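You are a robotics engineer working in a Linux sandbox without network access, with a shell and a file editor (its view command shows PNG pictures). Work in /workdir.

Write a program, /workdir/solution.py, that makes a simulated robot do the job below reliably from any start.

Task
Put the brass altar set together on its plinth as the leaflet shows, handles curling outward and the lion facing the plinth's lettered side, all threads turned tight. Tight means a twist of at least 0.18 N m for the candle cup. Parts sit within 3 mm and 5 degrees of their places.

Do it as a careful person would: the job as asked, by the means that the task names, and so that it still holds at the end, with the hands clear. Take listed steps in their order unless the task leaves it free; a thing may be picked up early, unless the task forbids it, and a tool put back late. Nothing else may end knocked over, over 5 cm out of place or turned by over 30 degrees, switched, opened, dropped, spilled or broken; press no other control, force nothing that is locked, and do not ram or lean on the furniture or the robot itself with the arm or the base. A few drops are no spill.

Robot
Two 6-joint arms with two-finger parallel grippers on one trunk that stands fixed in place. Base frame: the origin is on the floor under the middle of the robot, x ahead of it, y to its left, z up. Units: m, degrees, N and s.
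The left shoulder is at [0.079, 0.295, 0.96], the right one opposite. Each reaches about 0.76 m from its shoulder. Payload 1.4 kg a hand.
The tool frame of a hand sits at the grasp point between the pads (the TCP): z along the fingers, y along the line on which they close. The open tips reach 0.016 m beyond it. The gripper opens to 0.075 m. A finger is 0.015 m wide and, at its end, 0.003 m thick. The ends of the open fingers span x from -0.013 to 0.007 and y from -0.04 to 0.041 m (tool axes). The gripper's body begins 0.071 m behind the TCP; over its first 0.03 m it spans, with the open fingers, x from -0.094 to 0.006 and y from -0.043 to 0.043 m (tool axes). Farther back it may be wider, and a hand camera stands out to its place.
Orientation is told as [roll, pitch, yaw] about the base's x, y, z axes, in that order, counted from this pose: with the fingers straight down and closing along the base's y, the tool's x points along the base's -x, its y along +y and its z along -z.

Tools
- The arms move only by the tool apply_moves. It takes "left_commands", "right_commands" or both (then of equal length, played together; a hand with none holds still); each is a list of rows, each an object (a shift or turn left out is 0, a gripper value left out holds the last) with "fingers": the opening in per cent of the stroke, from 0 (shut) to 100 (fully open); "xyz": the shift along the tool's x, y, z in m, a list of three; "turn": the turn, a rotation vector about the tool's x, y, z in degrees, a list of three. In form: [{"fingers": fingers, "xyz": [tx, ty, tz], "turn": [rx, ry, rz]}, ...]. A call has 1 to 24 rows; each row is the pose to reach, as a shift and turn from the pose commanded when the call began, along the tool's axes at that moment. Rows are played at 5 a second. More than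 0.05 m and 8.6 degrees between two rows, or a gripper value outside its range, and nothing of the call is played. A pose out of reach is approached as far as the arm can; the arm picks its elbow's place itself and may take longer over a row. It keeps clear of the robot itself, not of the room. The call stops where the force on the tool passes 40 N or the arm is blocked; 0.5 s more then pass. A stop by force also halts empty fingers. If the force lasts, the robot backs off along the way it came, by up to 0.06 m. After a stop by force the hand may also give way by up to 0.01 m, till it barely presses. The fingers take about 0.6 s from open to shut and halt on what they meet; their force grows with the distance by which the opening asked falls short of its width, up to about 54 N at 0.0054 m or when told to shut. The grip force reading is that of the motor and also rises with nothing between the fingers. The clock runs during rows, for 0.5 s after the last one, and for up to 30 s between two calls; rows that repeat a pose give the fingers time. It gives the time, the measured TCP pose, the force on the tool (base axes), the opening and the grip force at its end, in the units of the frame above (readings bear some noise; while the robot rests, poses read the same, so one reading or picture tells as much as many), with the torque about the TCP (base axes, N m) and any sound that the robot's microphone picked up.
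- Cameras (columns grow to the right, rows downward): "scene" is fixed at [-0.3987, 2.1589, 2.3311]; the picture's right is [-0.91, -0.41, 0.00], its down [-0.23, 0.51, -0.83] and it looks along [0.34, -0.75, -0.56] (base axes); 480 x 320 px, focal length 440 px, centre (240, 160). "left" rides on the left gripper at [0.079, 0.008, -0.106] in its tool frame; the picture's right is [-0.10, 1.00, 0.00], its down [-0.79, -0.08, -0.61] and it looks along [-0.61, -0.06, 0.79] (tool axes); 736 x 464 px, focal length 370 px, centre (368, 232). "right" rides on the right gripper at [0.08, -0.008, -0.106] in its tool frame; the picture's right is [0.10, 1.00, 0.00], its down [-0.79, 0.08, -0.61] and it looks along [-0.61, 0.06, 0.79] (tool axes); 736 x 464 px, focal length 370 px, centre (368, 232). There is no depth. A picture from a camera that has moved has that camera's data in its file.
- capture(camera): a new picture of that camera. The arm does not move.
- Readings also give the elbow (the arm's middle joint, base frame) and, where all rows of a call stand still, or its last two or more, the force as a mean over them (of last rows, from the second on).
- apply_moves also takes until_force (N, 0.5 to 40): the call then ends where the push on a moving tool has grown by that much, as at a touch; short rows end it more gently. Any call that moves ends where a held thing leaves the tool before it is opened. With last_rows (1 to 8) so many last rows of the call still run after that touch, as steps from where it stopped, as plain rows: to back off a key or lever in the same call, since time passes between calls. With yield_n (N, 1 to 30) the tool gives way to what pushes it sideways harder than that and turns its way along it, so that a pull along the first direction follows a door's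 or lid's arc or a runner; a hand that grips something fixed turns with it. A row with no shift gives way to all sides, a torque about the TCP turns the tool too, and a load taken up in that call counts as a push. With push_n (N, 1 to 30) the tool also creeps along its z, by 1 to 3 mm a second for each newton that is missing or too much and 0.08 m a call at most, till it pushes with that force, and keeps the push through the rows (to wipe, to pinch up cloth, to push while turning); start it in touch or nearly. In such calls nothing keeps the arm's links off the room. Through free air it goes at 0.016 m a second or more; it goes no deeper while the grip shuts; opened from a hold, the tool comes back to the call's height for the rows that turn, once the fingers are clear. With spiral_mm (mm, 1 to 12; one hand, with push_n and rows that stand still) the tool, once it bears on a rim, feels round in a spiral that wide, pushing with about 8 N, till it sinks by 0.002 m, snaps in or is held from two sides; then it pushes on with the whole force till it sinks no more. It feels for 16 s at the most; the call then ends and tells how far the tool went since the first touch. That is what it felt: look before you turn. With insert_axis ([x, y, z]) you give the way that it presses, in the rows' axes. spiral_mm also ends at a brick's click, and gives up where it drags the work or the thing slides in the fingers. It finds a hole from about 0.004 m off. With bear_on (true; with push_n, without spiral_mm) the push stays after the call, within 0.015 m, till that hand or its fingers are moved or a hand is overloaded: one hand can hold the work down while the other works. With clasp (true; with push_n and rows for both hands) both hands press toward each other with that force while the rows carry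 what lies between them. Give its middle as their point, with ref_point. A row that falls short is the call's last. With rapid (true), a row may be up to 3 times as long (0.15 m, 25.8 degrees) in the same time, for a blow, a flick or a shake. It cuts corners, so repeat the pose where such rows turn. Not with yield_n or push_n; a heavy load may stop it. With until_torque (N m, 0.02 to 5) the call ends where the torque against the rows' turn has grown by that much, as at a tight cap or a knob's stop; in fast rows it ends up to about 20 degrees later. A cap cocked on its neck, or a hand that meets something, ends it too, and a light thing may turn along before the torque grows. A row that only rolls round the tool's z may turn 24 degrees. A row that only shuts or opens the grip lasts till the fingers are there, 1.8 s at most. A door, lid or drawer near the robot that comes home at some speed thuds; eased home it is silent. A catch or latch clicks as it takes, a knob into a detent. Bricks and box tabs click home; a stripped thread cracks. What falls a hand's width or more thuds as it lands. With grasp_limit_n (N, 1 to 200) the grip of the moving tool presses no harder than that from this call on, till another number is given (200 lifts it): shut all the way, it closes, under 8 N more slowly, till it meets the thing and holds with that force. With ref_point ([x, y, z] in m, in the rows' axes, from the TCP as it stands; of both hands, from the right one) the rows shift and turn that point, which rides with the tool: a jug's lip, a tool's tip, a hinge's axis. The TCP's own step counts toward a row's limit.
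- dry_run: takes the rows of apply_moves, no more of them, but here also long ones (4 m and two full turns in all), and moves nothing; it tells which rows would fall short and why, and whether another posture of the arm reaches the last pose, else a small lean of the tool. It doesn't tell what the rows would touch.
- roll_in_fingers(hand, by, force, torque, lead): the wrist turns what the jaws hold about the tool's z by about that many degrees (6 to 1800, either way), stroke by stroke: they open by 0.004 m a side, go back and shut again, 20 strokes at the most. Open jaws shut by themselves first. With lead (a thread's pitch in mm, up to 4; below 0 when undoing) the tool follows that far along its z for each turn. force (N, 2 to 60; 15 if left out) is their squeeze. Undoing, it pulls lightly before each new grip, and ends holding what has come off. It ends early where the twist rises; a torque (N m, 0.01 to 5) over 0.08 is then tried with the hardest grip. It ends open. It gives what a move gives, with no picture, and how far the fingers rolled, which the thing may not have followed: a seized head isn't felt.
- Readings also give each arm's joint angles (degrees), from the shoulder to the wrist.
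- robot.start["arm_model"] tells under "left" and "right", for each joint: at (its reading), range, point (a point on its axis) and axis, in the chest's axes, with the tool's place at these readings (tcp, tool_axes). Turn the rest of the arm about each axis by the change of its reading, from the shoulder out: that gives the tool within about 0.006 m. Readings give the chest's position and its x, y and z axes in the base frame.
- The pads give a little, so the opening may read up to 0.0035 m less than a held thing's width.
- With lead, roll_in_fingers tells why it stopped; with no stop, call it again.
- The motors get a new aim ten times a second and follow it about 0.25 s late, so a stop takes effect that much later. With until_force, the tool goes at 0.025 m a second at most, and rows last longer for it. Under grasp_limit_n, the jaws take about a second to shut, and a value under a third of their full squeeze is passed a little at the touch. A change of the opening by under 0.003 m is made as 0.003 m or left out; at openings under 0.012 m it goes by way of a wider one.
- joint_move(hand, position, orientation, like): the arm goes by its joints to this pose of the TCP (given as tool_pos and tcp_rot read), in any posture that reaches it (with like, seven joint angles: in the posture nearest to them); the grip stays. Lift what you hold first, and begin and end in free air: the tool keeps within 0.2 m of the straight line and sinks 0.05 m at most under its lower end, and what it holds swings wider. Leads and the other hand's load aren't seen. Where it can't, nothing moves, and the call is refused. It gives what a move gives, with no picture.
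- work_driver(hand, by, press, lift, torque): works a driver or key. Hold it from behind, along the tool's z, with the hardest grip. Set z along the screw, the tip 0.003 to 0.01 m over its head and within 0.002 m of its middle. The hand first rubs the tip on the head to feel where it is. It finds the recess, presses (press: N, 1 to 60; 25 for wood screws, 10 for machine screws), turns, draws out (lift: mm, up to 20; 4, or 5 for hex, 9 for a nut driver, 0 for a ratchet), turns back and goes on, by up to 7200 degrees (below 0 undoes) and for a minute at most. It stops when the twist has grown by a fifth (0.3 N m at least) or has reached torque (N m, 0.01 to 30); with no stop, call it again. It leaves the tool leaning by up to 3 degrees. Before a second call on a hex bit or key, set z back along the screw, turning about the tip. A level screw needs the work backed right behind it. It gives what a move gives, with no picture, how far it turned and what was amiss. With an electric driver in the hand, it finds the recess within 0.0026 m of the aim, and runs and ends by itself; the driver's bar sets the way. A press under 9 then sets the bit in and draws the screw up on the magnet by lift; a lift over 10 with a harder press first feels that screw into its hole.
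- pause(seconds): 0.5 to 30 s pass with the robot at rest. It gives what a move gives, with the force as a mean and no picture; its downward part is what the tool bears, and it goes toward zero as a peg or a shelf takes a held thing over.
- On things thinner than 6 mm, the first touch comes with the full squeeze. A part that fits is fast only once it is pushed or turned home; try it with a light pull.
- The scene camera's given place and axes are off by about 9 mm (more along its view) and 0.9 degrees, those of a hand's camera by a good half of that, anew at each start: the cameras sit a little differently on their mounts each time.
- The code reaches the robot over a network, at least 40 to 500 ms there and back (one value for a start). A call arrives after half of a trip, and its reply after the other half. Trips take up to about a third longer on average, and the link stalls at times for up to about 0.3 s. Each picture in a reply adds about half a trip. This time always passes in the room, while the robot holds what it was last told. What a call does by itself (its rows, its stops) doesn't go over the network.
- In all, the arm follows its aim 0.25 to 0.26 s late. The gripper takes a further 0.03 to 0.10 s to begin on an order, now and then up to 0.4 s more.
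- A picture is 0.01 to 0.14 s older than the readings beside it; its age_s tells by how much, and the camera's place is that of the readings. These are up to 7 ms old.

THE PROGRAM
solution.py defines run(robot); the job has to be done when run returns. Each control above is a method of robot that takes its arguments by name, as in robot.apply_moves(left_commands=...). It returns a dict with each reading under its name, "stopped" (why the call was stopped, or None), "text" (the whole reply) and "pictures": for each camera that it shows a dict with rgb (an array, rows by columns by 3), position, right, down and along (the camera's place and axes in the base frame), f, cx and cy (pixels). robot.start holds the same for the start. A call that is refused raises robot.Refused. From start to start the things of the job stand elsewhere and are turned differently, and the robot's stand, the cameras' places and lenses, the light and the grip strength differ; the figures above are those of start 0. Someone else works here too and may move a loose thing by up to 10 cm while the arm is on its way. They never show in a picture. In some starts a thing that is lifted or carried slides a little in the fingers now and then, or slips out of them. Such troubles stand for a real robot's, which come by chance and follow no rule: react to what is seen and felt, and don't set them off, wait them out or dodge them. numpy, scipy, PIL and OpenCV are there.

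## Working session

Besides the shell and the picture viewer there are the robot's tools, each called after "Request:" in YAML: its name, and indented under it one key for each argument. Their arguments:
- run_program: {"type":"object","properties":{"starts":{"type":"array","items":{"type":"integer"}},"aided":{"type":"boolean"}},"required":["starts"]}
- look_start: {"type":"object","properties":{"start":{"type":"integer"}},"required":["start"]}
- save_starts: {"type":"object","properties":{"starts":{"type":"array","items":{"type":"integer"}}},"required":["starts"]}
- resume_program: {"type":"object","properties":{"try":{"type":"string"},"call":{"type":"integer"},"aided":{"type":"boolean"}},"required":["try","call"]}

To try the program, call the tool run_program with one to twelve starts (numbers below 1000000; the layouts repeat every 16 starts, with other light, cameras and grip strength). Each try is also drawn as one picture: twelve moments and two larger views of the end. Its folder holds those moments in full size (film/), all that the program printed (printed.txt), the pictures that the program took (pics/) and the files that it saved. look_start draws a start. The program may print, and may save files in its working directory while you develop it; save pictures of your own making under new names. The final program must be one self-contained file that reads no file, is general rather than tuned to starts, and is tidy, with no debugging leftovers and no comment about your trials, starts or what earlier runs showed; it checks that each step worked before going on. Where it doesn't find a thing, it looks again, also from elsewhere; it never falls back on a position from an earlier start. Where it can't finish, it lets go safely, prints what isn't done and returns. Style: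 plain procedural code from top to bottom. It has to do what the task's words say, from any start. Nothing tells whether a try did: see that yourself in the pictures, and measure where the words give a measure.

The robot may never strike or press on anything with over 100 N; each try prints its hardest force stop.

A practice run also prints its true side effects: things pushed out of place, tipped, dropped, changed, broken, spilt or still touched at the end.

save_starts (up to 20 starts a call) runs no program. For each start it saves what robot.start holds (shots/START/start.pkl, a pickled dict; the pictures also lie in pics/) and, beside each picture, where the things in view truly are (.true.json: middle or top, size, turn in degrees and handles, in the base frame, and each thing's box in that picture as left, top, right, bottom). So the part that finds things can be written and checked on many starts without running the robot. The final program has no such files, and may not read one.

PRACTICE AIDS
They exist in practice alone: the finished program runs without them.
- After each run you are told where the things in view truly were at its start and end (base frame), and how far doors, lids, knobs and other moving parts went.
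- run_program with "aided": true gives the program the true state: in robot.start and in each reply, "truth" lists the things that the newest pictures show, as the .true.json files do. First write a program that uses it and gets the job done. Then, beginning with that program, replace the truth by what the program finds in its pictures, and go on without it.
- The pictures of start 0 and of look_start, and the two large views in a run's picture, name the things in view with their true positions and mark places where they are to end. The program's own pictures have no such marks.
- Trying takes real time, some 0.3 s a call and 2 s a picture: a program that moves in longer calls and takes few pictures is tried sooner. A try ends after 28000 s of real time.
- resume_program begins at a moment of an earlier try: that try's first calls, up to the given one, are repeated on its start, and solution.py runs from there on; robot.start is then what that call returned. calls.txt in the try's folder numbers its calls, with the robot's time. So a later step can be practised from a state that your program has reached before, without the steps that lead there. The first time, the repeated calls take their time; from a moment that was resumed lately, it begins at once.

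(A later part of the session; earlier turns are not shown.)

View /workdir/tmp/m.png

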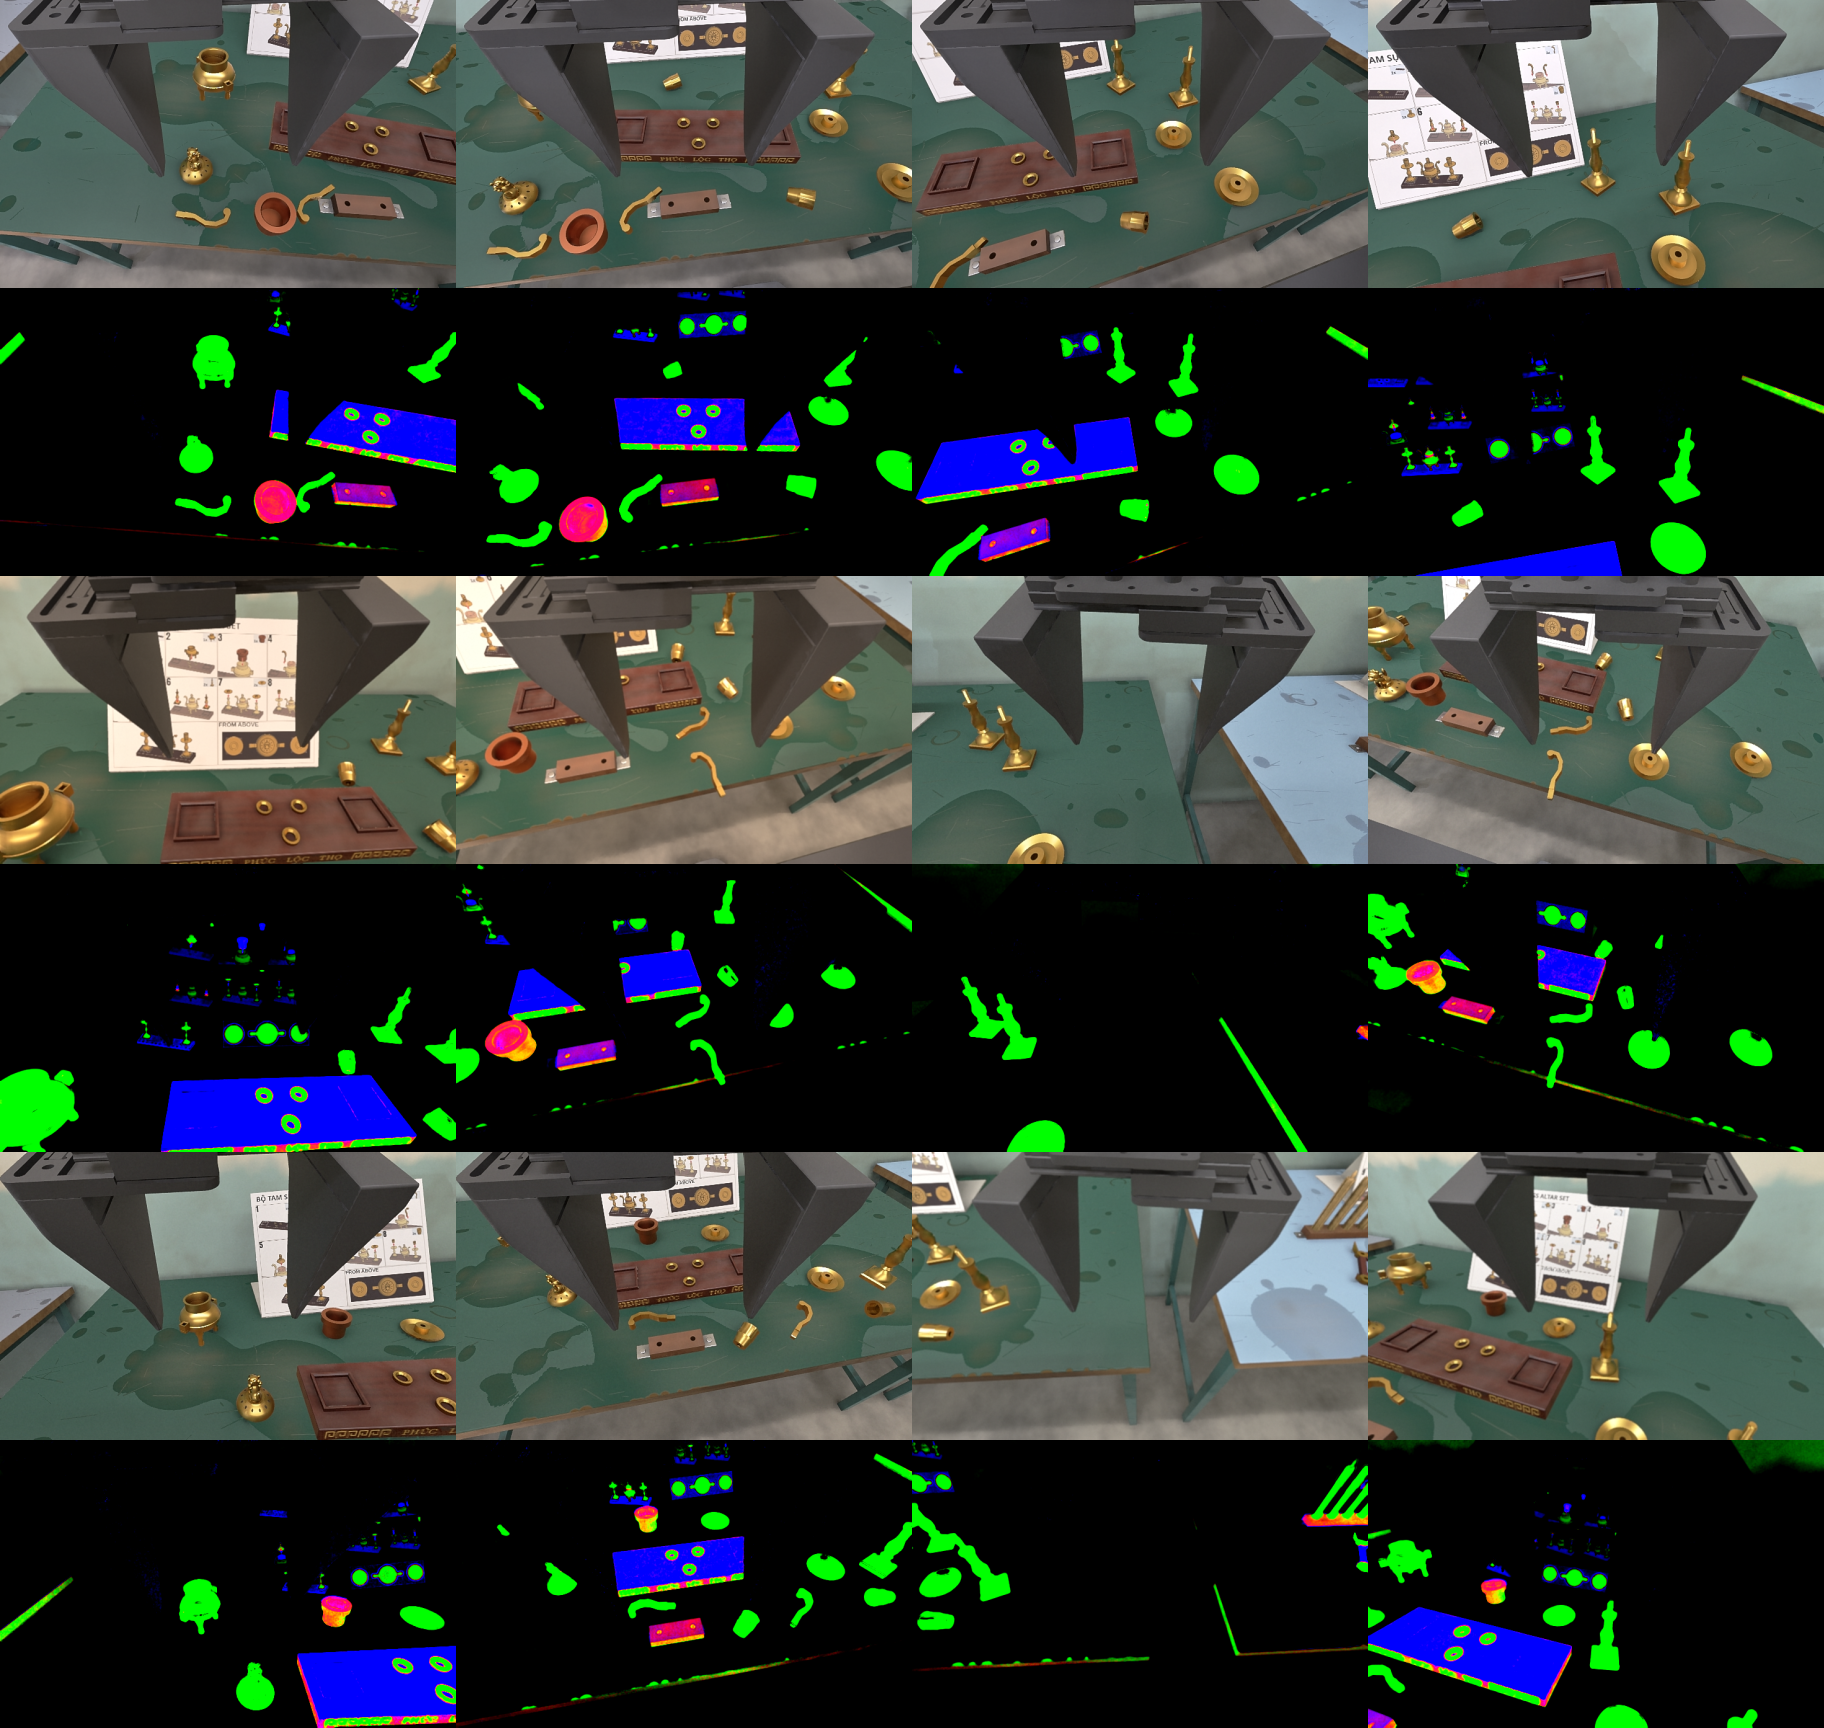

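```bash
cd /workdir && ls -la . dev tmp runs | head -150
```

```text
.:
total 44
drwxr-xr-x  9 agent agent 4096 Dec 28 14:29 .
drwxr-xr-x 22 root  root  4096 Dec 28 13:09 ..
drwxr-xr-x  3 agent agent 4096 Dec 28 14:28 dev
drwxr-xr-x  2 agent agent 4096 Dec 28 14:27 old
drwxr-xr-x  2 agent agent 4096 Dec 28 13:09 pics
drwxr-xr-x 13 agent agent 4096 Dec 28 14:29 runs
drwxr-xr-x 18 agent agent 4096 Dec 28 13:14 shots
-rw-r--r--  1 agent agent  774 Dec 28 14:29 solution.py
drwxr-xr-x  3 agent agent 4096 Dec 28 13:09 start0
drwxr-xr-x  3 agent agent 4096 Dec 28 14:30 tmp

dev:
total 92
drwxr-xr-x 3 agent agent  4096 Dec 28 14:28 .
drwxr-xr-x 9 agent agent  4096 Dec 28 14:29 ..
drwxr-xr-x 2 agent agent  4096 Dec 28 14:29 __pycache__
-rw-r--r-- 1 agent agent  2851 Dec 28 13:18 explore.py
-rw-r--r-- 1 agent agent  3018 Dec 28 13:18 kin.py
-rw-r--r-- 1 agent agent   729 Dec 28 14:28 p0_dev.py
-rw-r--r-- 1 agent agent  9669 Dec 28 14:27 p1_geometry.py
-rw-r--r-- 1 agent agent   359 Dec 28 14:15 p2_arm_tmp.py
-rw-r--r-- 1 agent agent  5319 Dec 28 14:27 p2_shapes.py
-rw-r--r-- 1 agent agent 10699 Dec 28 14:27 p3_vision.py
-rw-r--r-- 1 agent agent 13705 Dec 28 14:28 p4_arm.py
-rw-r--r-- 1 agent agent  5812 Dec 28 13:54 shapefit.py
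-rw-r--r-- 1 agent agent  6656 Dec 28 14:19 shapes.py

runs:
total 52
drwxr-xr-x 13 agent agent 4096 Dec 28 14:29 .
drwxr-xr-x  9 agent agent 4096 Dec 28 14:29 ..
drwxr-xr-x  3 agent agent 4096 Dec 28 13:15 002_start1
drwxr-xr-x  4 agent agent 4096 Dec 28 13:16 003_start10
drwxr-xr-x  4 agent agent 4096 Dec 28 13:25 004_start4
drwxr-xr-x  4 agent agent 4096 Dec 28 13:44 005_start4
drwxr-xr-x  4 agent agent 4096 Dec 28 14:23 006_start4
drwxr-xr-x  4 agent agent 4096 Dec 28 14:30 007_start0
drwxr-xr-x  4 agent agent 4096 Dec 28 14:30 007_start1
drwxr-xr-x  4 agent agent 4096 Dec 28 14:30 007_start10
drwxr-xr-x  4 agent agent 4096 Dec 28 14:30 007_start14
drwxr-xr-x  4 agent agent 4096 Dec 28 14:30 007_start7
drwxr-xr-x  4 agent agent 4096 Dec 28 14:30 007_start8

tmp:
total 122388
drwxr-xr-x 3 agent agent     4096 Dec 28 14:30 .
drwxr-xr-x 9 agent agent     4096 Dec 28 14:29 ..
-rw-r--r-- 1 agent agent      275 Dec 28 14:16 P_ash.pkl
-rw-r--r-- 1 agent agent      826 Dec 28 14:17 P_censer.pkl
-rw-r--r-- 1 agent agent      379 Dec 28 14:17 P_cup.pkl
-rw-r--r-- 1 agent agent      917 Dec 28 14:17 P_handle.pkl
-rw-r--r-- 1 agent agent     1381 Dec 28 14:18 P_lid.pkl
-rw-r--r-- 1 agent agent      299 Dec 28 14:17 P_pan.pkl
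-rw-r--r-- 1 agent agent      729 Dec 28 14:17 P_stick.pkl
drwxr-xr-x 2 agent agent     4096 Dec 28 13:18 __pycache__
-rw-r--r-- 1 agent agent      293 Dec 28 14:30 a.py
-rw-r--r-- 1 agent agent     1676 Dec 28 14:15 c4.py
-rw-r--r-- 1 agent agent 51308531 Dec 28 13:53 cal4.pkl
-rw-r--r-- 1 agent agent 51316131 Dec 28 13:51 cal4b.pkl
-rw-r--r-- 1 agent agent     1228 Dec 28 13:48 col.py
-rw-r--r-- 1 agent agent      630 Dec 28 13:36 crops.py
-rw-r--r-- 1 agent agent      532 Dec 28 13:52 f1.py
-rw-r--r-- 1 agent agent     1543 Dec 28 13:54 f2.py
-rw-r--r-- 1 agent agent     1485 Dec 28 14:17 fs.py
-rw-r--r-- 1 agent agent     1612 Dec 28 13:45 h.py
-rw-r--r-- 1 agent agent     2106 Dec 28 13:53 kinfit.py
-rw-r--r-- 1 agent agent  3145501 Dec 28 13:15 lefts.png
-rw-r--r-- 1 agent agent  2265917 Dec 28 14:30 m.png
-rw-r--r-- 1 agent agent  1689488 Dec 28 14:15 m1.png
-rw-r--r-- 1 agent agent  1505874 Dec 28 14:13 m2.png
-rw-r--r-- 1 agent agent  1542860 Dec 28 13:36 m3.png
-rw-r--r-- 1 agent agent  1267162 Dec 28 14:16 m_ash.png
-rw-r--r-- 1 agent agent  1562103 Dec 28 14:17 m_censer.png
-rw-r--r-- 1 agent agent  1337663 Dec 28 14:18 m_cup.png
-rw-r--r-- 1 agent agent  1352985 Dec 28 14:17 m_handle.png
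-rw-r--r-- 1 agent agent  1435318 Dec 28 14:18 m_lid.png
-rw-r--r-- 1 agent agent   467218 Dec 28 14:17 m_pan.png
-rw-r--r-- 1 agent agent  1186363 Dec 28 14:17 m_stick.png
-rw-r--r-- 1 agent agent      691 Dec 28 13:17 mont.py
-rw-r--r-- 1 agent agent     2132 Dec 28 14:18 o1.txt
-rw-r--r-- 1 agent agent     2191 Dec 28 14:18 o2.txt
-rw-r--r-- 1 agent agent  3801655 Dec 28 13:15 scenes.png
-rw-r--r-- 1 agent agent      324 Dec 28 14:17 store.py
-rw-r--r-- 1 agent agent      876 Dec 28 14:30 sv.py
-rw-r--r-- 1 agent agent      852 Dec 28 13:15 truth.py
-rw-r--r-- 1 agent agent      520 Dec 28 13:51 z.py
```

```bash
cd /workdir && cat dev/p0_dev.py dev/p1_geometry.py dev/p2_shapes.py
```

```text
"""dev-only helpers, injected as builtins"""
import builtins, pickle, time, os
import numpy as np
np.set_printoptions(precision=2,suppress=True,linewidth=170)
LOG=dict(f=None,t0=time.time(),n=0)
def trace(*a):
    from p4_arm import STATE
    if LOG['f'] is None: LOG['f']=open('trace.txt','w')
    a=[('%.2f'%x if isinstance(x,(float,np.floating)) else x) for x in a]
    print('[%4d %5.0f %4.0f]'%(LOG['n'],STATE.get('reply',{}).get('time',0),time.time()-LOG['t0']),*a,file=LOG['f'],flush=True)
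builtins.trace=trace
class Spy:
    def __init__(s,robot): s.r=robot; s.start=robot.start; s.Refused=robot.Refused
    def __getattr__(s,k):
        def f(**kw):
            LOG['n']+=1; return getattr(s.r,k)(**kw)
        return f
import cv2
import numpy as np
from scipy.interpolate import CubicSpline
from scipy.ndimage import map_coordinates
from scipy.spatial.transform import Rotation

# ---------------------------------------------------------------- geometry

MM = 0.001
UP = np.array([0.0, 0.0, 1.0])


def unit(v):
    v = np.asarray(v, float)
    return v / (np.linalg.norm(v, axis=-1, keepdims=True) + 1e-12)


def pose(R=np.eye(3), p=(0, 0, 0)):
    """A 4 x 4 pose. This and the next helpers also take stacks of poses."""
    T = np.zeros(np.broadcast_shapes(np.shape(R)[:-2], np.shape(p)[:-1]) + (4, 4))
    T[..., :3, :3], T[..., :3, 3], T[..., 3, 3] = R, p, 1
    return T


def shift(x=0.0, y=0.0, z=0.0):
    return pose(p=np.stack(np.broadcast_arrays(x, y, z), -1))


def turn(axis, degrees):
    i, j = {"x": (1, 2), "y": (2, 0), "z": (0, 1)}[axis]
    c, s = np.cos(np.radians(degrees)), np.sin(np.radians(degrees))
    T = np.tile(np.eye(4), np.shape(degrees) + (1, 1))
    T[..., i, i], T[..., i, j], T[..., j, i], T[..., j, j] = c, -s, s, c
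    return T


def inverse(T):
    R = np.swapaxes(T[..., :3, :3], -1, -2)
    return pose(R, -(R @ T[..., :3, 3:])[..., 0])


def apply(T, points):
    moved = np.asarray(points) @ np.swapaxes(T[..., :3, :3], -1, -2)
    return moved + (T[:3, 3] if T.ndim == 2 else T[..., None, :3, 3])


def combine(*stacks):
    """Every product of one pose from each stack."""
    T = np.eye(4)[None]
    for stack_of_poses in stacks:
        T = (T[:, None] @ np.reshape(stack_of_poses, (1, -1, 4, 4))).reshape(-1, 4, 4)
    return T


def from_twist(x):
    return pose(cv2.Rodrigues(np.array(x[3:], float))[0], x[:3])


def to_twist(T):
    return np.r_[T[:3, 3], Rotation.from_matrix(T[:3, :3]).as_rotvec()]


def gap(A, B):
    """Distance (m) and angle (degrees) between two poses."""
    x = to_twist(inverse(A) @ B)
    return np.linalg.norm(x[:3]), np.degrees(np.linalg.norm(x[3:]))


def heading(v):
    return np.degrees(np.arctan2(v[..., 1], v[..., 0]))


def lean(T):
    """The angle of a pose's z axis from straight up."""
    return np.degrees(np.arccos(np.clip(T[..., 2, 2], -1, 1)))


def wrap(degrees, period=360.0):
    return (degrees + period / 2) % period - period / 2


# ---------------------------------------------------------------- solids, in mm


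def polygon_distance(polygon, u, v):
    """Signed distance to a polygon, negative inside."""
    best, inside = np.full(u.shape, np.inf), np.zeros(u.shape, bool)
    for a, b in zip(polygon, np.roll(polygon, -1, 0)):
        e, du, dv = b - a, u - a[0], v - a[1]
        t = np.clip((du * e[0] + dv * e[1]) / (e @ e + 1e-12), 0, 1)
        best = np.minimum(best, (du - t * e[0]) ** 2 + (dv - t * e[1]) ** 2)
        inside ^= ((a[1] > v) != (b[1] > v)) & (du < e[0] * dv / (e[1] + 1e-12))
    return np.sqrt(best) * np.where(inside, -1, 1)


def profile_distance(profile, r, z):
    """Signed distance to a profile of (radius, height); an open one is closed inward."""
    if np.abs(profile[0] - profile[-1]).max() > 1e-9:
        profile = np.vstack([[-500, profile[0, 1]], profile, [-500, profile[-1, 1]]])
    if r.size < 50000:
        return polygon_distance(profile, r, z)
    step = max(0.25, np.sqrt(np.ptp(r) * np.ptp(z) / 60000))
    table = polygon_distance(profile, *np.meshgrid(np.arange(r.min(), r.max() + step, step),
                                                   np.arange(z.min(), z.max() + step, step), indexing="ij"))
    return map_coordinates(table, [(r - r.min()) / step, (z - z.min()) / step], order=1, mode="nearest")


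def lathe(profile, T=np.eye(4), sectors=64):
    """A solid of revolution; the profile runs from the bottom round the outside."""
    profile = np.array(profile, float)
    a = np.arange(sectors) * 2 * np.pi / sectors
    r, z = profile[:, :1], profile[:, 1:]
    mesh = np.stack([r * np.cos(a), r * np.sin(a), z + 0 * a], -1)
    return dict(mesh=mesh, T=T, distance=lambda p: profile_distance(profile, np.hypot(p[:, 0], p[:, 1]), p[:, 2]))


def moulding(outline, profile, T=np.eye(4)):
    """An anticlockwise outline, widened by r at each height z of the profile."""
    outline, profile = np.array(outline, float), np.array(profile, float)
    out = unit(np.roll(outline, -1, 0) - outline)[:, ::-1] * [1, -1]
    mitre = (out + np.roll(out, 1, 0)) / (1 + np.sum(out * np.roll(out, 1, 0), 1, keepdims=True))
    mesh = np.array([np.c_[outline + r * mitre, np.full(len(outline), z)] for r, z in profile])

    def distance(p):
        if len(outline) == 4:
            r = np.max([(p[:, :2] - a) @ n for a, n in zip(outline, out)], 0)
        else:
            r = polygon_distance(outline, p[:, 0], p[:, 1])
        return profile_distance(profile, r, p[:, 2])
    return dict(mesh=mesh, T=T, distance=distance)


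def rectangle(a, b):
    return [(a, -b), (a, b), (-a, b), (-a, -b)]


def slab(bottom, top):
    return [(-0.3, bottom), (0, bottom), (0, top), (-0.3, top)]


def box(x0, x1, y0, y1, z0, z1):
    return moulding([(x1, y0), (x1, y1), (x0, y1), (x0, y0)], slab(z0, z1))


def curve(points):
    """A smooth profile through the points."""
    t = np.arange(len(points))
    return list(CubicSpline(t, points, bc_type="natural")(np.arange(0, t[-1] + 0.1, 0.5)))


def spheroid(centre, radius, half_length=None, axis=(0, 0, 1)):
    a = np.linspace(-np.pi / 2, np.pi / 2, 13)
    R = Rotation.align_vectors([unit(axis)], [UP])[0].as_matrix()
    return lathe(np.c_[radius * np.cos(a), (half_length or radius) * np.sin(a)], pose(R, centre), 20)


def stack(levels):
    """A solid through rectangles (z, x0, x1, y0, y1) at rising heights."""
    L = np.array(levels, float)
    rings = [[(x1, y0, z), (x1, y1, z), (x0, y1, z), (x0, y0, z)] for z, x0, x1, y0, y1 in L]
    mesh = np.array([[np.mean(rings[0], 0)] * 4] + rings + [[np.mean(rings[-1], 0)] * 4])

    def distance(p):
        x0, x1, y0, y1 = (np.interp(p[:, 2], L[:, 0], L[:, k]) for k in (1, 2, 3, 4))
        d = np.array([np.maximum(0.75 * (x0 - p[:, 0]), p[:, 0] - x1), np.maximum(y0 - p[:, 1], p[:, 1] - y1),
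                      np.maximum(L[0, 0] - p[:, 2], p[:, 2] - L[-1, 0])])
        return np.linalg.norm(np.maximum(d, 0), axis=0) + np.minimum(d.max(0), 0)
    return dict(mesh=mesh, T=np.eye(4), distance=distance)


def solids_distance(solids, points):
    return np.min([s["distance"](apply(inverse(s["T"]), points)) for s in solids] + [np.full(len(points), 1e3)], 0)


def mesh_edges(solid):
    """Start, end and the two face normals of every edge of a solid."""
    A = apply(solid["T"], solid["mesh"])
    B = np.roll(A, -1, 1)
    N = unit(np.cross(B[:-1] - A[1:], B[1:] - A[:-1]))
    rings, seams = (A[1:-1], B[1:-1], N[:-1], N[1:]), (A[:-1], A[1:], np.roll(N, 1, 1), N)
    return [np.vstack([r.reshape(-1, 3), s.reshape(-1, 3)]) for r, s in zip(rings, seams)]


def build_model(solids, step=1.0):
    """Edge samples, surface points and a distance grid of a union of solids, in metres."""
    samples = []
    for solid in solids:
        a, b, n1, n2 = mesh_edges(solid)
        count = np.ceil(np.linalg.norm(b - a, axis=1) / 1.2 - 1e-6).astype(int)
        count[np.sum(n1 * n2, 1) > 1 - 1e-7] = 0
        edge = np.repeat(np.arange(len(a)), count)
        along = (np.arange(len(edge)) - np.repeat(np.cumsum(count) - count, count) + 0.5) / count[edge]
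        p = a[edge] + along[:, None] * (b - a)[edge]
        others = [s for s in solids if s is not solid]
        bare = np.maximum(*(solids_distance(others, p + 0.4 * n[edge]) for n in (n1, n2))) > 0.1
        samples.append([x[bare] for x in (p, (b - a)[edge] / count[edge, None], n1[edge], n2[edge])])
    p, piece, n1, n2 = (np.vstack(x) for x in zip(*samples))
    corners = np.vstack([apply(s["T"], s["mesh"]).reshape(-1, 3) for s in solids])
    low, high = corners.min(0) - 4 * step, corners.max(0) + 4 * step
    cells = np.stack(np.meshgrid(*(np.arange(a, b, step) for a, b in zip(low, high)), indexing="ij"), -1)
    grid = solids_distance(solids, cells.reshape(-1, 3)).reshape(cells.shape[:3])
    skin = cells[(grid <= 0.3 * step) & (grid > -0.9 * step)]
    skin = skin[np.unique(np.floor(skin / max(3.0, 2.5 * step)), axis=0, return_index=True)[1]]
    return dict(p=p * MM, piece=piece * MM, n1=n1, n2=n2, crease=np.sum(n1 * n2, 1) < np.cos(np.radians(24)),
                grid=(grid * MM).astype(np.float32), low=low * MM, high=cells[-1, -1, -1] * MM, step=step * MM,
                skin=skin * MM)


def model_distance(model, points):
    """Distance of points (in the model's frame) from its surface."""
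    near = np.clip(points, model["low"], model["high"])
    d = map_coordinates(model["grid"], ((near - model["low"]) / model["step"]).T, order=1, mode="nearest")
    beyond = np.linalg.norm(points - near, axis=1)
    return np.where(beyond > 0, np.hypot(beyond + 3 * model["step"], d - 3 * model["step"]), d)


def blocked(model, points, eye, margin):
    """Which of the points the model hides from the eye (all in the model's frame)."""
    ray = eye - points
    length = np.linalg.norm(ray, axis=1)
    ray = ray / length[:, None] + 1e-12
    a, b = (model["low"] - points) / ray, (model["high"] - points) / ray
    first, last = np.maximum(np.minimum(a, b).max(1), 0), np.minimum(np.maximum(a, b).min(1), length)
    hit = last > first
    if hit.any():
        count = int(min(90, (last - first)[hit].max() / (1.3 * model["step"]))) + 2
        t = first[hit, None] + (last - first)[hit, None] * np.linspace(0, 1, count)
        d = model_distance(model, (points[hit, None] + t[..., None] * ray[hit, None]).reshape(-1, 3)).reshape(t.shape)
        hit[hit] = (d < np.minimum(margin, 0.1 * t) - 0.15 * MM).any(1)
    return hit
from p1_geometry import *  # DEV

# ---------------------------------------------------------------- the things, in mm, each on its own foot

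LEG_HEADINGS = (-90, 30, 150)
PLINTH_TOP = 27.0
SOCKET_X, SOCKET_TOP = 49.4, 66.0


def plinth_solids():
    """The lettered side faces -y."""
    edge = [(2 * np.cos(a) - 2, PLINTH_TOP - 2 + 2 * np.sin(a)) for a in np.radians(np.arange(0, 91, 18))]
    frame = [(-1, 27), (0, 27), (0, 33.6), (-3.2, 33.6), (-5.1, 31.3), (-5.1, 27), (-1, 27)]
    return [moulding(rectangle(174.9, 54.9), [(-5, 4), (0, 4)] + edge + [(-5, PLINTH_TOP)])] + \
        [moulding(rectangle(30.8, 30.8), frame, shift(x)) for x in (-130, 130)]


def ring_solids():
    ring = [(11, 27), (12.1, 27), (12.1, 32.7), (8.9, 32.7), (6.8, 29.8), (6.8, 27), (11, 27)]
    return [lathe(ring, turn("z", a) @ shift(32), 40) for a in LEG_HEADINGS]


def censer_solids():
    body = [(0, 22), (16, 22.5)] + curve([(25, 26), (31, 31), (38.2, 38), (42, 46), (43.7, 52.2)]) + \
        [(44.5, 53.2), (44.5, 54.6)] + curve([(43.7, 55.5), (41.1, 63), (36.4, 70), (27.7, 77.4)]) + \
        [(27.7, 94.4), (29, 95.9), (29, 97), (24.5, 97), (23.3, 92), (23.3, 51.5), (0, 51.5)]
    socket = [(-7, 47.8), (0, 47.8), (0, SOCKET_TOP), (-1.7, SOCKET_TOP), (-3.1, 62.5), (-3.1, 51), (-7, 51)]
    leg = [(0, 0), (3.6, 0)] + curve([(6, 2), (5.9, 6), (5.2, 12), (4.9, 18), (5.7, 24), (8.1, 30)]) + [(0, 36)]
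    return [lathe(body)] + [moulding(rectangle(7.4, 7.4), socket, shift(x)) for x in (-SOCKET_X, SOCKET_X)] + \
        [lathe(leg, turn("z", a) @ shift(32), 24) for a in LEG_HEADINGS]


def ash_cup_solids():
    return [lathe([(0, 0), (19.7, 0), (22.4, 2.7), (22.4, 34), (29, 34), (29, 46), (20.8, 46), (19.6, 42.1),
                   (19.6, 3), (0, 3)])]


def handle_solids():
    """The curl points along +x."""
    inner = [(4.1, 15.1), (3.4, 30.1), (-3.5, 48.2), (-2.3, 63.2), (4.6, 74.5), (15.8, 77.5)]
    outer = [(14.7, 83.2), (0.6, 79.9), (-8.6, 65.4), (-9.7, 48.3), (-2.9, 30.1), (-4.1, 15.1)]
    return [moulding(inner + outer, slab(-7, 7), turn("x", 90)),
            lathe([(0, -7.5), (5.6, -7.5), (5.6, 7.5), (0, 7.5)], turn("x", 90) @ shift(15.6, 77.2), 32),
            moulding(rectangle(4.1, 4), [(-3, 0), (-0.9, 0), (0, 1.5), (0, 16), (-3, 16)])]


def lid_solids():
    """The lion faces -y."""
    dome = [(0, 0), (17, 0), (18.5, 1.5), (18.5, 8), (28.9, 8)] + \
        curve([(28.9, 10.9), (26.7, 15), (23.3, 19), (18.4, 23), (13.9, 26.3)]) + [(0, 26.3)]
    lion = [spheroid((0, -4.6, 54.2), 8.4), spheroid((0, -12.6, 52.4), 4.8), spheroid((0, -2.9, 39.5), 8.1, 8.6),
            spheroid((0, 4.7, 33), 8.6, 10, (0, 1, 0)), spheroid((0, 13.9, 44.1), 3.4, 8.9, (0, 0.26, 1))]
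    lion += [spheroid((7.5 * k, -2.9, 61.3), 1.5, 3.1) for k in (-1, 1)]
    lion += [spheroid((5.1 * k, -9.1, 33.3), 2.5, 8.5) for k in (-1, 1)]
    lion += [spheroid((8 * np.sin(a), 1.1, 52.2 + 8 * np.cos(a)), 2.7) for a in np.radians(np.arange(-3, 4) * 41.3)]
    return [lathe(dome)] + lion


def candlestick_solids():
    stem = [(0, 4)] + curve([(21.5, 10.7), (20.7, 14), (17.1, 20), (12.5, 28.5)]) + [(6.4, 37.1)] + \
        curve([(8.5, 42), (11.2, 48), (12.3, 54), (12.6, 60), (10.5, 66), (8.5, 72), (7.8, 80), (7.6, 90)]) + \
        [(8.8, 95.1), (12, 99.5), (12, 104.2), (3.9, 104.2), (3.9, 130), (2.9, 131), (0, 131)]
    return [moulding(rectangle(24.8, 24.8), [(-5, 0), (0, 0), (0, 7.3), (-1.6, 10.7), (-5, 10.7)]),
            lathe(stem, sectors=48)]


def pan_solids():
    return [lathe([(4.2, 0), (27, 0), (36, 5.9), (36, 7.2), (25.8, 1.9), (11.9, 1.9), (11.9, 16), (4.2, 16), (4.2, 0)])]


def candle_cup_solids():
    return [lathe([(4.6, 10), (4.6, 0), (11.3, 0), (13.5, 13.7), (14.7, 17.9), (14.8, 32.8), (15.8, 37), (10.7, 37),
                   (10.7, 17.3), (4.6, 17.3), (4.6, 10)], sectors=48)]


def leaflet_solids():
    return [moulding([(-97, 0), (97, 0), (10, 265), (2, 265)], slab(-185, 185), turn("x", 90))]


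# A finger's cross-sections in the tool frame: z, x from and to, inner and outer face.
FINGER = [(-60, -90, 6.5, 4.7, 26.3), (-44, -66, 6.4, 3.8, 20.2), (-28, -48.3, 6.2, 2.9, 13.5),
          (-12, -33.6, 6.1, 1.8, 7.1), (-2, -19.3, 6, 0, 5.5), (6, -13.2, 6, 0, 4), (14, -4.9, 5.9, -0.1, 2.6)]

# Kind: its solids, the step of its distance grid, and its material.
SHAPES = {
    "plinth": (plinth_solids, 1.2, "wood"),
    "rings": (ring_solids, 0.8, "brass"),
    "censer": (censer_solids, 1.0, "brass"),
    "ash cup": (ash_cup_solids, 0.8, "copper"),
    "handle": (handle_solids, 0.6, "brass"),
    "lid": (lid_solids, 0.8, "brass"),
    "candlestick": (candlestick_solids, 0.8, "brass"),
    "drip pan": (pan_solids, 0.6, "brass"),
    "candle cup": (candle_cup_solids, 0.6, "brass"),
    "block": (lambda: [box(-45, 45, -15.5, 15.5, 0, 20), box(-65, 65, -12, 12, 0, 3)], 1.5, "wood"),
    "leaflet": (leaflet_solids, 5.0, "paper"),
    "finger +": (lambda: [stack(FINGER)], 1.0, "grey"),
    "finger -": (lambda: [stack([(z, a, b, -d, -c) for z, a, b, c, d in FINGER])], 1.0, "grey"),
    "palm": (lambda: [box(-94, 10, -66, 66, -92, -57), box(-73, -15, -29, 29, -200, -92)], 3.0, "grey"),
}
MODELS = {}


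def build_models():
    for kind, (solids, step, paint) in SHAPES.items():
        MODELS[kind] = dict(build_model(solids(), step), paint=paint, kind=kind)
```

```bash
cd /workdir && cat dev/p3_vision.py
```

```text
from p2_shapes import *  # DEV
from scipy.linalg import block_diag

# ---------------------------------------------------------------- the scene: a tree of frames

FRAMES = {}


def add_frame(name, parent, rel, kind=None):
    FRAMES[name] = dict(parent=parent, rel=rel, kind=kind, model=MODELS.get(kind), paint=kind and SHAPES[kind][2])


def lineage(name):
    return [] if name is None else [name] + lineage(FRAMES[name]["parent"])


def world(name):
    return np.eye(4) if name is None else world(FRAMES[name]["parent"]) @ FRAMES[name]["rel"]


def put(name, T, parent=None):
    """Give a frame the world pose T; from now on it rides on the parent."""
    FRAMES[name].update(parent=parent, rel=inverse(world(parent)) @ T)


def nudged(T, x):
    """T shifted along, and turned in place about, its parent's axes."""
    return pose(from_twist(x)[:3, :3] @ T[:3, :3], T[:3, 3] + x[:3])


def spread(x, y, z, rx, ry, rz):
    """The covariance of a pose from its spreads in mm and degrees."""
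    return np.diag(np.r_[np.array([x, y, z]) * MM, np.radians([rx, ry, rz])] ** 2)


def bodies():
    return [name for name, frame in FRAMES.items() if frame["model"] is not None]


# ---------------------------------------------------------------- pictures


def ramp(x, a, b):
    return np.clip((x - a) / (b - a), 0, 1)


def log_colour(rgb):
    soft = cv2.GaussianBlur(rgb.astype(np.float32), (0, 0), 0.7) + 6
    return np.log(soft[..., 0] / soft[..., 1]), np.log(soft[..., 1] / soft[..., 2]), soft[..., 1]


def make_view(rgb, camera, lens):
    """Edge channels, and for each material how much each pixel looks like it."""
    red, yellow, light = log_colour(rgb)
    gripper = np.s_[425:, 290:450]
    red, yellow = red - np.median(red[gripper]), yellow - np.median(yellow[gripper])
    hue, depth = np.degrees(np.arctan2(yellow, red)), np.hypot(red, yellow)
    gleam = ramp(light, 170, 225) * ramp(yellow, 0.04, 0.12)
    paints = dict(
        brass=np.maximum(ramp(hue, 36, 50) * ramp(hue, 135, 115) * ramp(yellow, 0.2, 0.32), gleam),
        copper=ramp(hue, 18, 28) * ramp(hue, 58, 48) * ramp(depth, 0.2, 0.35),
        wood=ramp(hue, -40, -15) * ramp(hue, 42, 28) * ramp(red, 0.03, 0.13),
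        grey=ramp(depth, 0.16, 0.08) * ramp(light, 170, 140))
    f = rgb.astype(np.float32)
    tone = np.dstack([f @ np.float32([0.35, 0.5, 0.15]), f[..., 0] - f[..., 1], 0.7 * (f[..., 1] - f[..., 2])])
    grain = np.median(np.linalg.norm(np.diff(cv2.blur(tone[:400], (1, 3)), axis=1), axis=2))
    return dict(rgb=rgb, camera=camera, lens=lens, tone=tone, faint=3 + 1.5 * grain,
                paints={k: v.astype(np.float32) for k, v in paints.items()})


def project(lens, points):
    return points[..., :2] / np.maximum(points[..., 2:], 1e-3) * lens[0] + lens[1:]


def pixel_ray(lens, u):
    u = np.asarray(u, float)
    return unit(np.concatenate([(u - lens[1:]) / lens[0], np.ones(u.shape[:-1] + (1,))], -1))


def sample(image, u, kind=cv2.INTER_LINEAR):
    u = u.astype(np.float32)
    return cv2.remap(image, u[..., 0], u[..., 1], kind, borderMode=cv2.BORDER_REPLICATE)


def outline(view, name, spacing=2.5, scene=None):
    """The visible edge points of a body: place on it, pixel, normal, and whether it is an outer edge."""
    model, lens, to_camera = FRAMES[name]["model"], view["lens"], inverse(world(view["camera"]))
    W = world(name)
    T = to_camera @ W
    eye = inverse(T)[:3, 3]
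    facing1, facing2 = (np.einsum("ij,ij->i", model[n], eye - model["p"]) > 0 for n in ("n1", "n2"))
    i = np.nonzero((facing1 != facing2) | (model["crease"] & facing1))[0]
    q = apply(T, model["p"][i])
    u = project(lens, q)
    along = project(lens, q + model["piece"][i] @ T[:3, :3].T) - u
    length = np.linalg.norm(along, axis=1) * ((q[:, 2] > 0.03) & (u > 4).all(1) & (u < [731, 459]).all(1))
    if length.sum() < 10 * spacing:
        return None
    k = np.unique(np.searchsorted(np.cumsum(length), np.arange(0.5, length.sum(), spacing)))
    i, q, u, normal = i[k], q[k], u[k], unit(along[k])[:, ::-1] * [1, -1]
    outward = (model["n1"][i] + model["n2"][i]) @ T[:3, :3].T
    normal *= np.sign(np.sum((project(lens, q + 1e-4 * outward) - u) * normal, 1, keepdims=True) + 1e-12)
    front = unit(model["n1"][i] * facing1[i, None] + model["n2"][i] * facing2[i, None])
    seen, outer = ~blocked(model, model["p"][i] + 0.25 * MM * front, eye, 0), facing1[i] != facing2[i]
    past = pixel_ray(lens, u + 2.0 * normal) * 0.9
    for other in bodies() if scene is None else scene:
        back = inverse(to_camera @ world(other))
        if other != name and seen.any():
            margin = 0.3 * MM if other in lineage(name) or name in lineage(other) else 1.2 * MM
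            lifted = q[seen] + 0.25 * MM * front[seen] @ T[:3, :3].T
            seen[seen] = ~blocked(FRAMES[other]["model"], apply(back, lifted), back[:3, 3], margin)
        if FRAMES[other]["paint"] == FRAMES[name]["paint"] and (seen & outer).any():
            outer[seen & outer] = ~blocked(FRAMES[other]["model"], apply(back, past[seen & outer]), back[:3, 3], 0)
    if seen.sum() < 6:
        return None
    return dict(index=i[seen], p=model["p"][i[seen]], u=u[seen], normal=normal[seen], outer=outer[seen],
                share=seen.mean())


def edge_candidates(view, name, line, reach):
    """Offsets and weights of the picture's edges along the normal of each outline point."""
    s = np.arange(-reach - 2.5, reach + 2.6, 0.5)
    track = line["u"][:, None] + s[None, :, None] * line["normal"][:, None]
    side = 1.2 * line["normal"][:, None, ::-1] * [1, -1]
    tone = sum(sample(view["tone"], track + k * side, cv2.INTER_CUBIC) for k in (-1, 0, 1)) / 3
    slope = np.linalg.norm(tone[:, 5:-3] - tone[:, 3:-5], axis=2)
    a, b, c = slope[:, :-2], slope[:, 1:-1], slope[:, 2:]
    peak = (b > a) & (b >= c)
    paint = sample(view["paints"][FRAMES[name]["paint"]], track)
    inside, beyond = np.maximum(paint[:, :-10], paint[:, 2:-8]), np.minimum(paint[:, 10:], paint[:, 8:-2])
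    match = np.where(line["outer"][:, None], 0.06 + 0.94 * inside * (1 - beyond), 0.15 + 0.45 * inside * beyond)
    offset = s[5:-5] + 0.25 * (a - c) / np.minimum(a - 2 * b + c, -1e-6) * peak
    return offset, peak * match * b ** 3 / (b ** 3 + view["faint"] ** 3)


def pixel_motion(view, name, points, free):
    """How the pixels of a body's points move with each of the free frames (points x 2 x 6 per frame)."""
    C, X = world(view["camera"]), apply(world(name), points)
    q = apply(inverse(C), X)
    G = np.stack([np.outer(1 / q[:, 2], C[:3, k]) - np.outer(q[:, k] / q[:, 2] ** 2, C[:3, 2]) for k in (0, 1)], 1)
    G, blocks = G * view["lens"][0], []
    for frame in free:
        sign = (frame in lineage(name)) - (frame in lineage(view["camera"]))
        axes, lever = world(FRAMES[frame]["parent"])[:3, :3], X - world(frame)[:3, 3]
        blocks += [sign * G @ axes, sign * np.cross(lever[:, None], G) @ axes]
    return np.concatenate(blocks, 2)


def seek(views, names, frame, cov, tries=700, scene=None):
    """Move a frame to where the bodies' outer edges best enclose their colours: a wide, rough search."""
    parts = []
    for view in views:
        for name in names:
            line = outline(view, name, 5.0, scene)
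            if line and line["outer"].sum() > 3:
                k = line["outer"]
                parts.append((view["paints"][FRAMES[name]["paint"]], line["u"][k], line["normal"][k],
                              pixel_motion(view, name, line["p"][k], [frame])))
    if not parts:
        return 0.0
    random, mean, now, prior = np.random.default_rng(0), np.zeros(6), cov, np.linalg.inv(cov)
    motion, total = np.vstack([m.reshape(-1, 6) for *_, m in parts]), sum(len(p[1]) for p in parts)
    for _ in range(7):
        width = np.clip(0.5 * np.sqrt(np.mean(np.sum(motion @ now * motion, 1))), 1.5, 8.0)
        x = mean + random.standard_normal((tries, 6)) @ np.linalg.cholesky(now).T
        x[0], score = mean, 0.0
        for paint, u, normal, m in parts:
            soft = cv2.GaussianBlur(paint, (0, 0), 0.6 * width)
            at = u + (x @ m.reshape(-1, 6).T).reshape(tries, -1, 2)
            score = score + (sample(soft, at - width * normal) - sample(soft, at + width * normal)).sum(1) / total
        score = score - 0.004 * np.sum(x @ prior * x, 1)
        best = x[np.argsort(-score)[:tries // 20]]
        mean, now = best[:tries // 60].mean(0), 0.8 * np.cov(best.T) + 0.2 * now
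    FRAMES[frame]["rel"] = nudged(FRAMES[frame]["rel"], mean)
    return float(score.max())


def fit(views, names, priors, widths=(4.0, 2.0, 1.2, 0.8), means=None, scene=None):
    """Fit the frames in priors (name: covariance) so that the bodies' edges lie on the pictures' edges.

    Returns the covariance of each frame, and for each camera and body the share of outer edge points
    that were found, with their number."""
    free = list(priors)
    means = {**{f: FRAMES[f]["rel"] for f in free}, **(means or {})}
    info = np.linalg.inv(block_diag(*priors.values()))
    H, found = info, {}
    for width in widths:
        rows = []
        for view in views:
            for name in names:
                line = outline(view, name, max(2.5, width), scene)
                if line:
                    J = np.einsum("ij,ijk->ik", line["normal"], pixel_motion(view, name, line["p"], free))
                    rows.append((J, *edge_candidates(view, name, line, int(3 * width) + 1), line["outer"], view, name))
        if not rows:
            break
        J, offset, weight = (np.vstack([row[k] for row in rows]) for k in range(3))
        x0 = np.concatenate([np.r_[(FRAMES[f]["rel"] - means[f])[:3, 3],
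                                   to_twist(FRAMES[f]["rel"] @ inverse(means[f]))[3:]] for f in free])
        x = np.zeros(len(x0))
        for _ in range(8):
            belief = weight * np.exp(-0.5 * ((offset - (J @ x)[:, None]) / width) ** 2)
            total = belief.sum(1)
            aim, trust = (belief * offset).sum(1) / (total + 1e-9), total / (total + 0.25) / (1.5 * width) ** 2
            H = J.T @ (J * trust[:, None]) + info
            x = np.linalg.solve(H, J.T @ (trust * aim) - info @ x0)
        for k, f in enumerate(free):
            FRAMES[f]["rel"] = nudged(FRAMES[f]["rel"], x[6 * k:6 * k + 6])
        found = {}
        for J, offset, weight, outer, view, name in rows:
            hit = (weight * (np.abs(offset - (J @ x)[:, None]) < 1.3)).max(1) > np.where(outer, 0.3, 0.2)
            found[view["camera"], name] = (hit[outer].mean() if outer.any() else 0.0, int(outer.sum()), hit.mean())
    C = np.linalg.inv(H)
    return {f: C[6 * k:6 * k + 6, 6 * k:6 * k + 6] for k, f in enumerate(free)}, found
```

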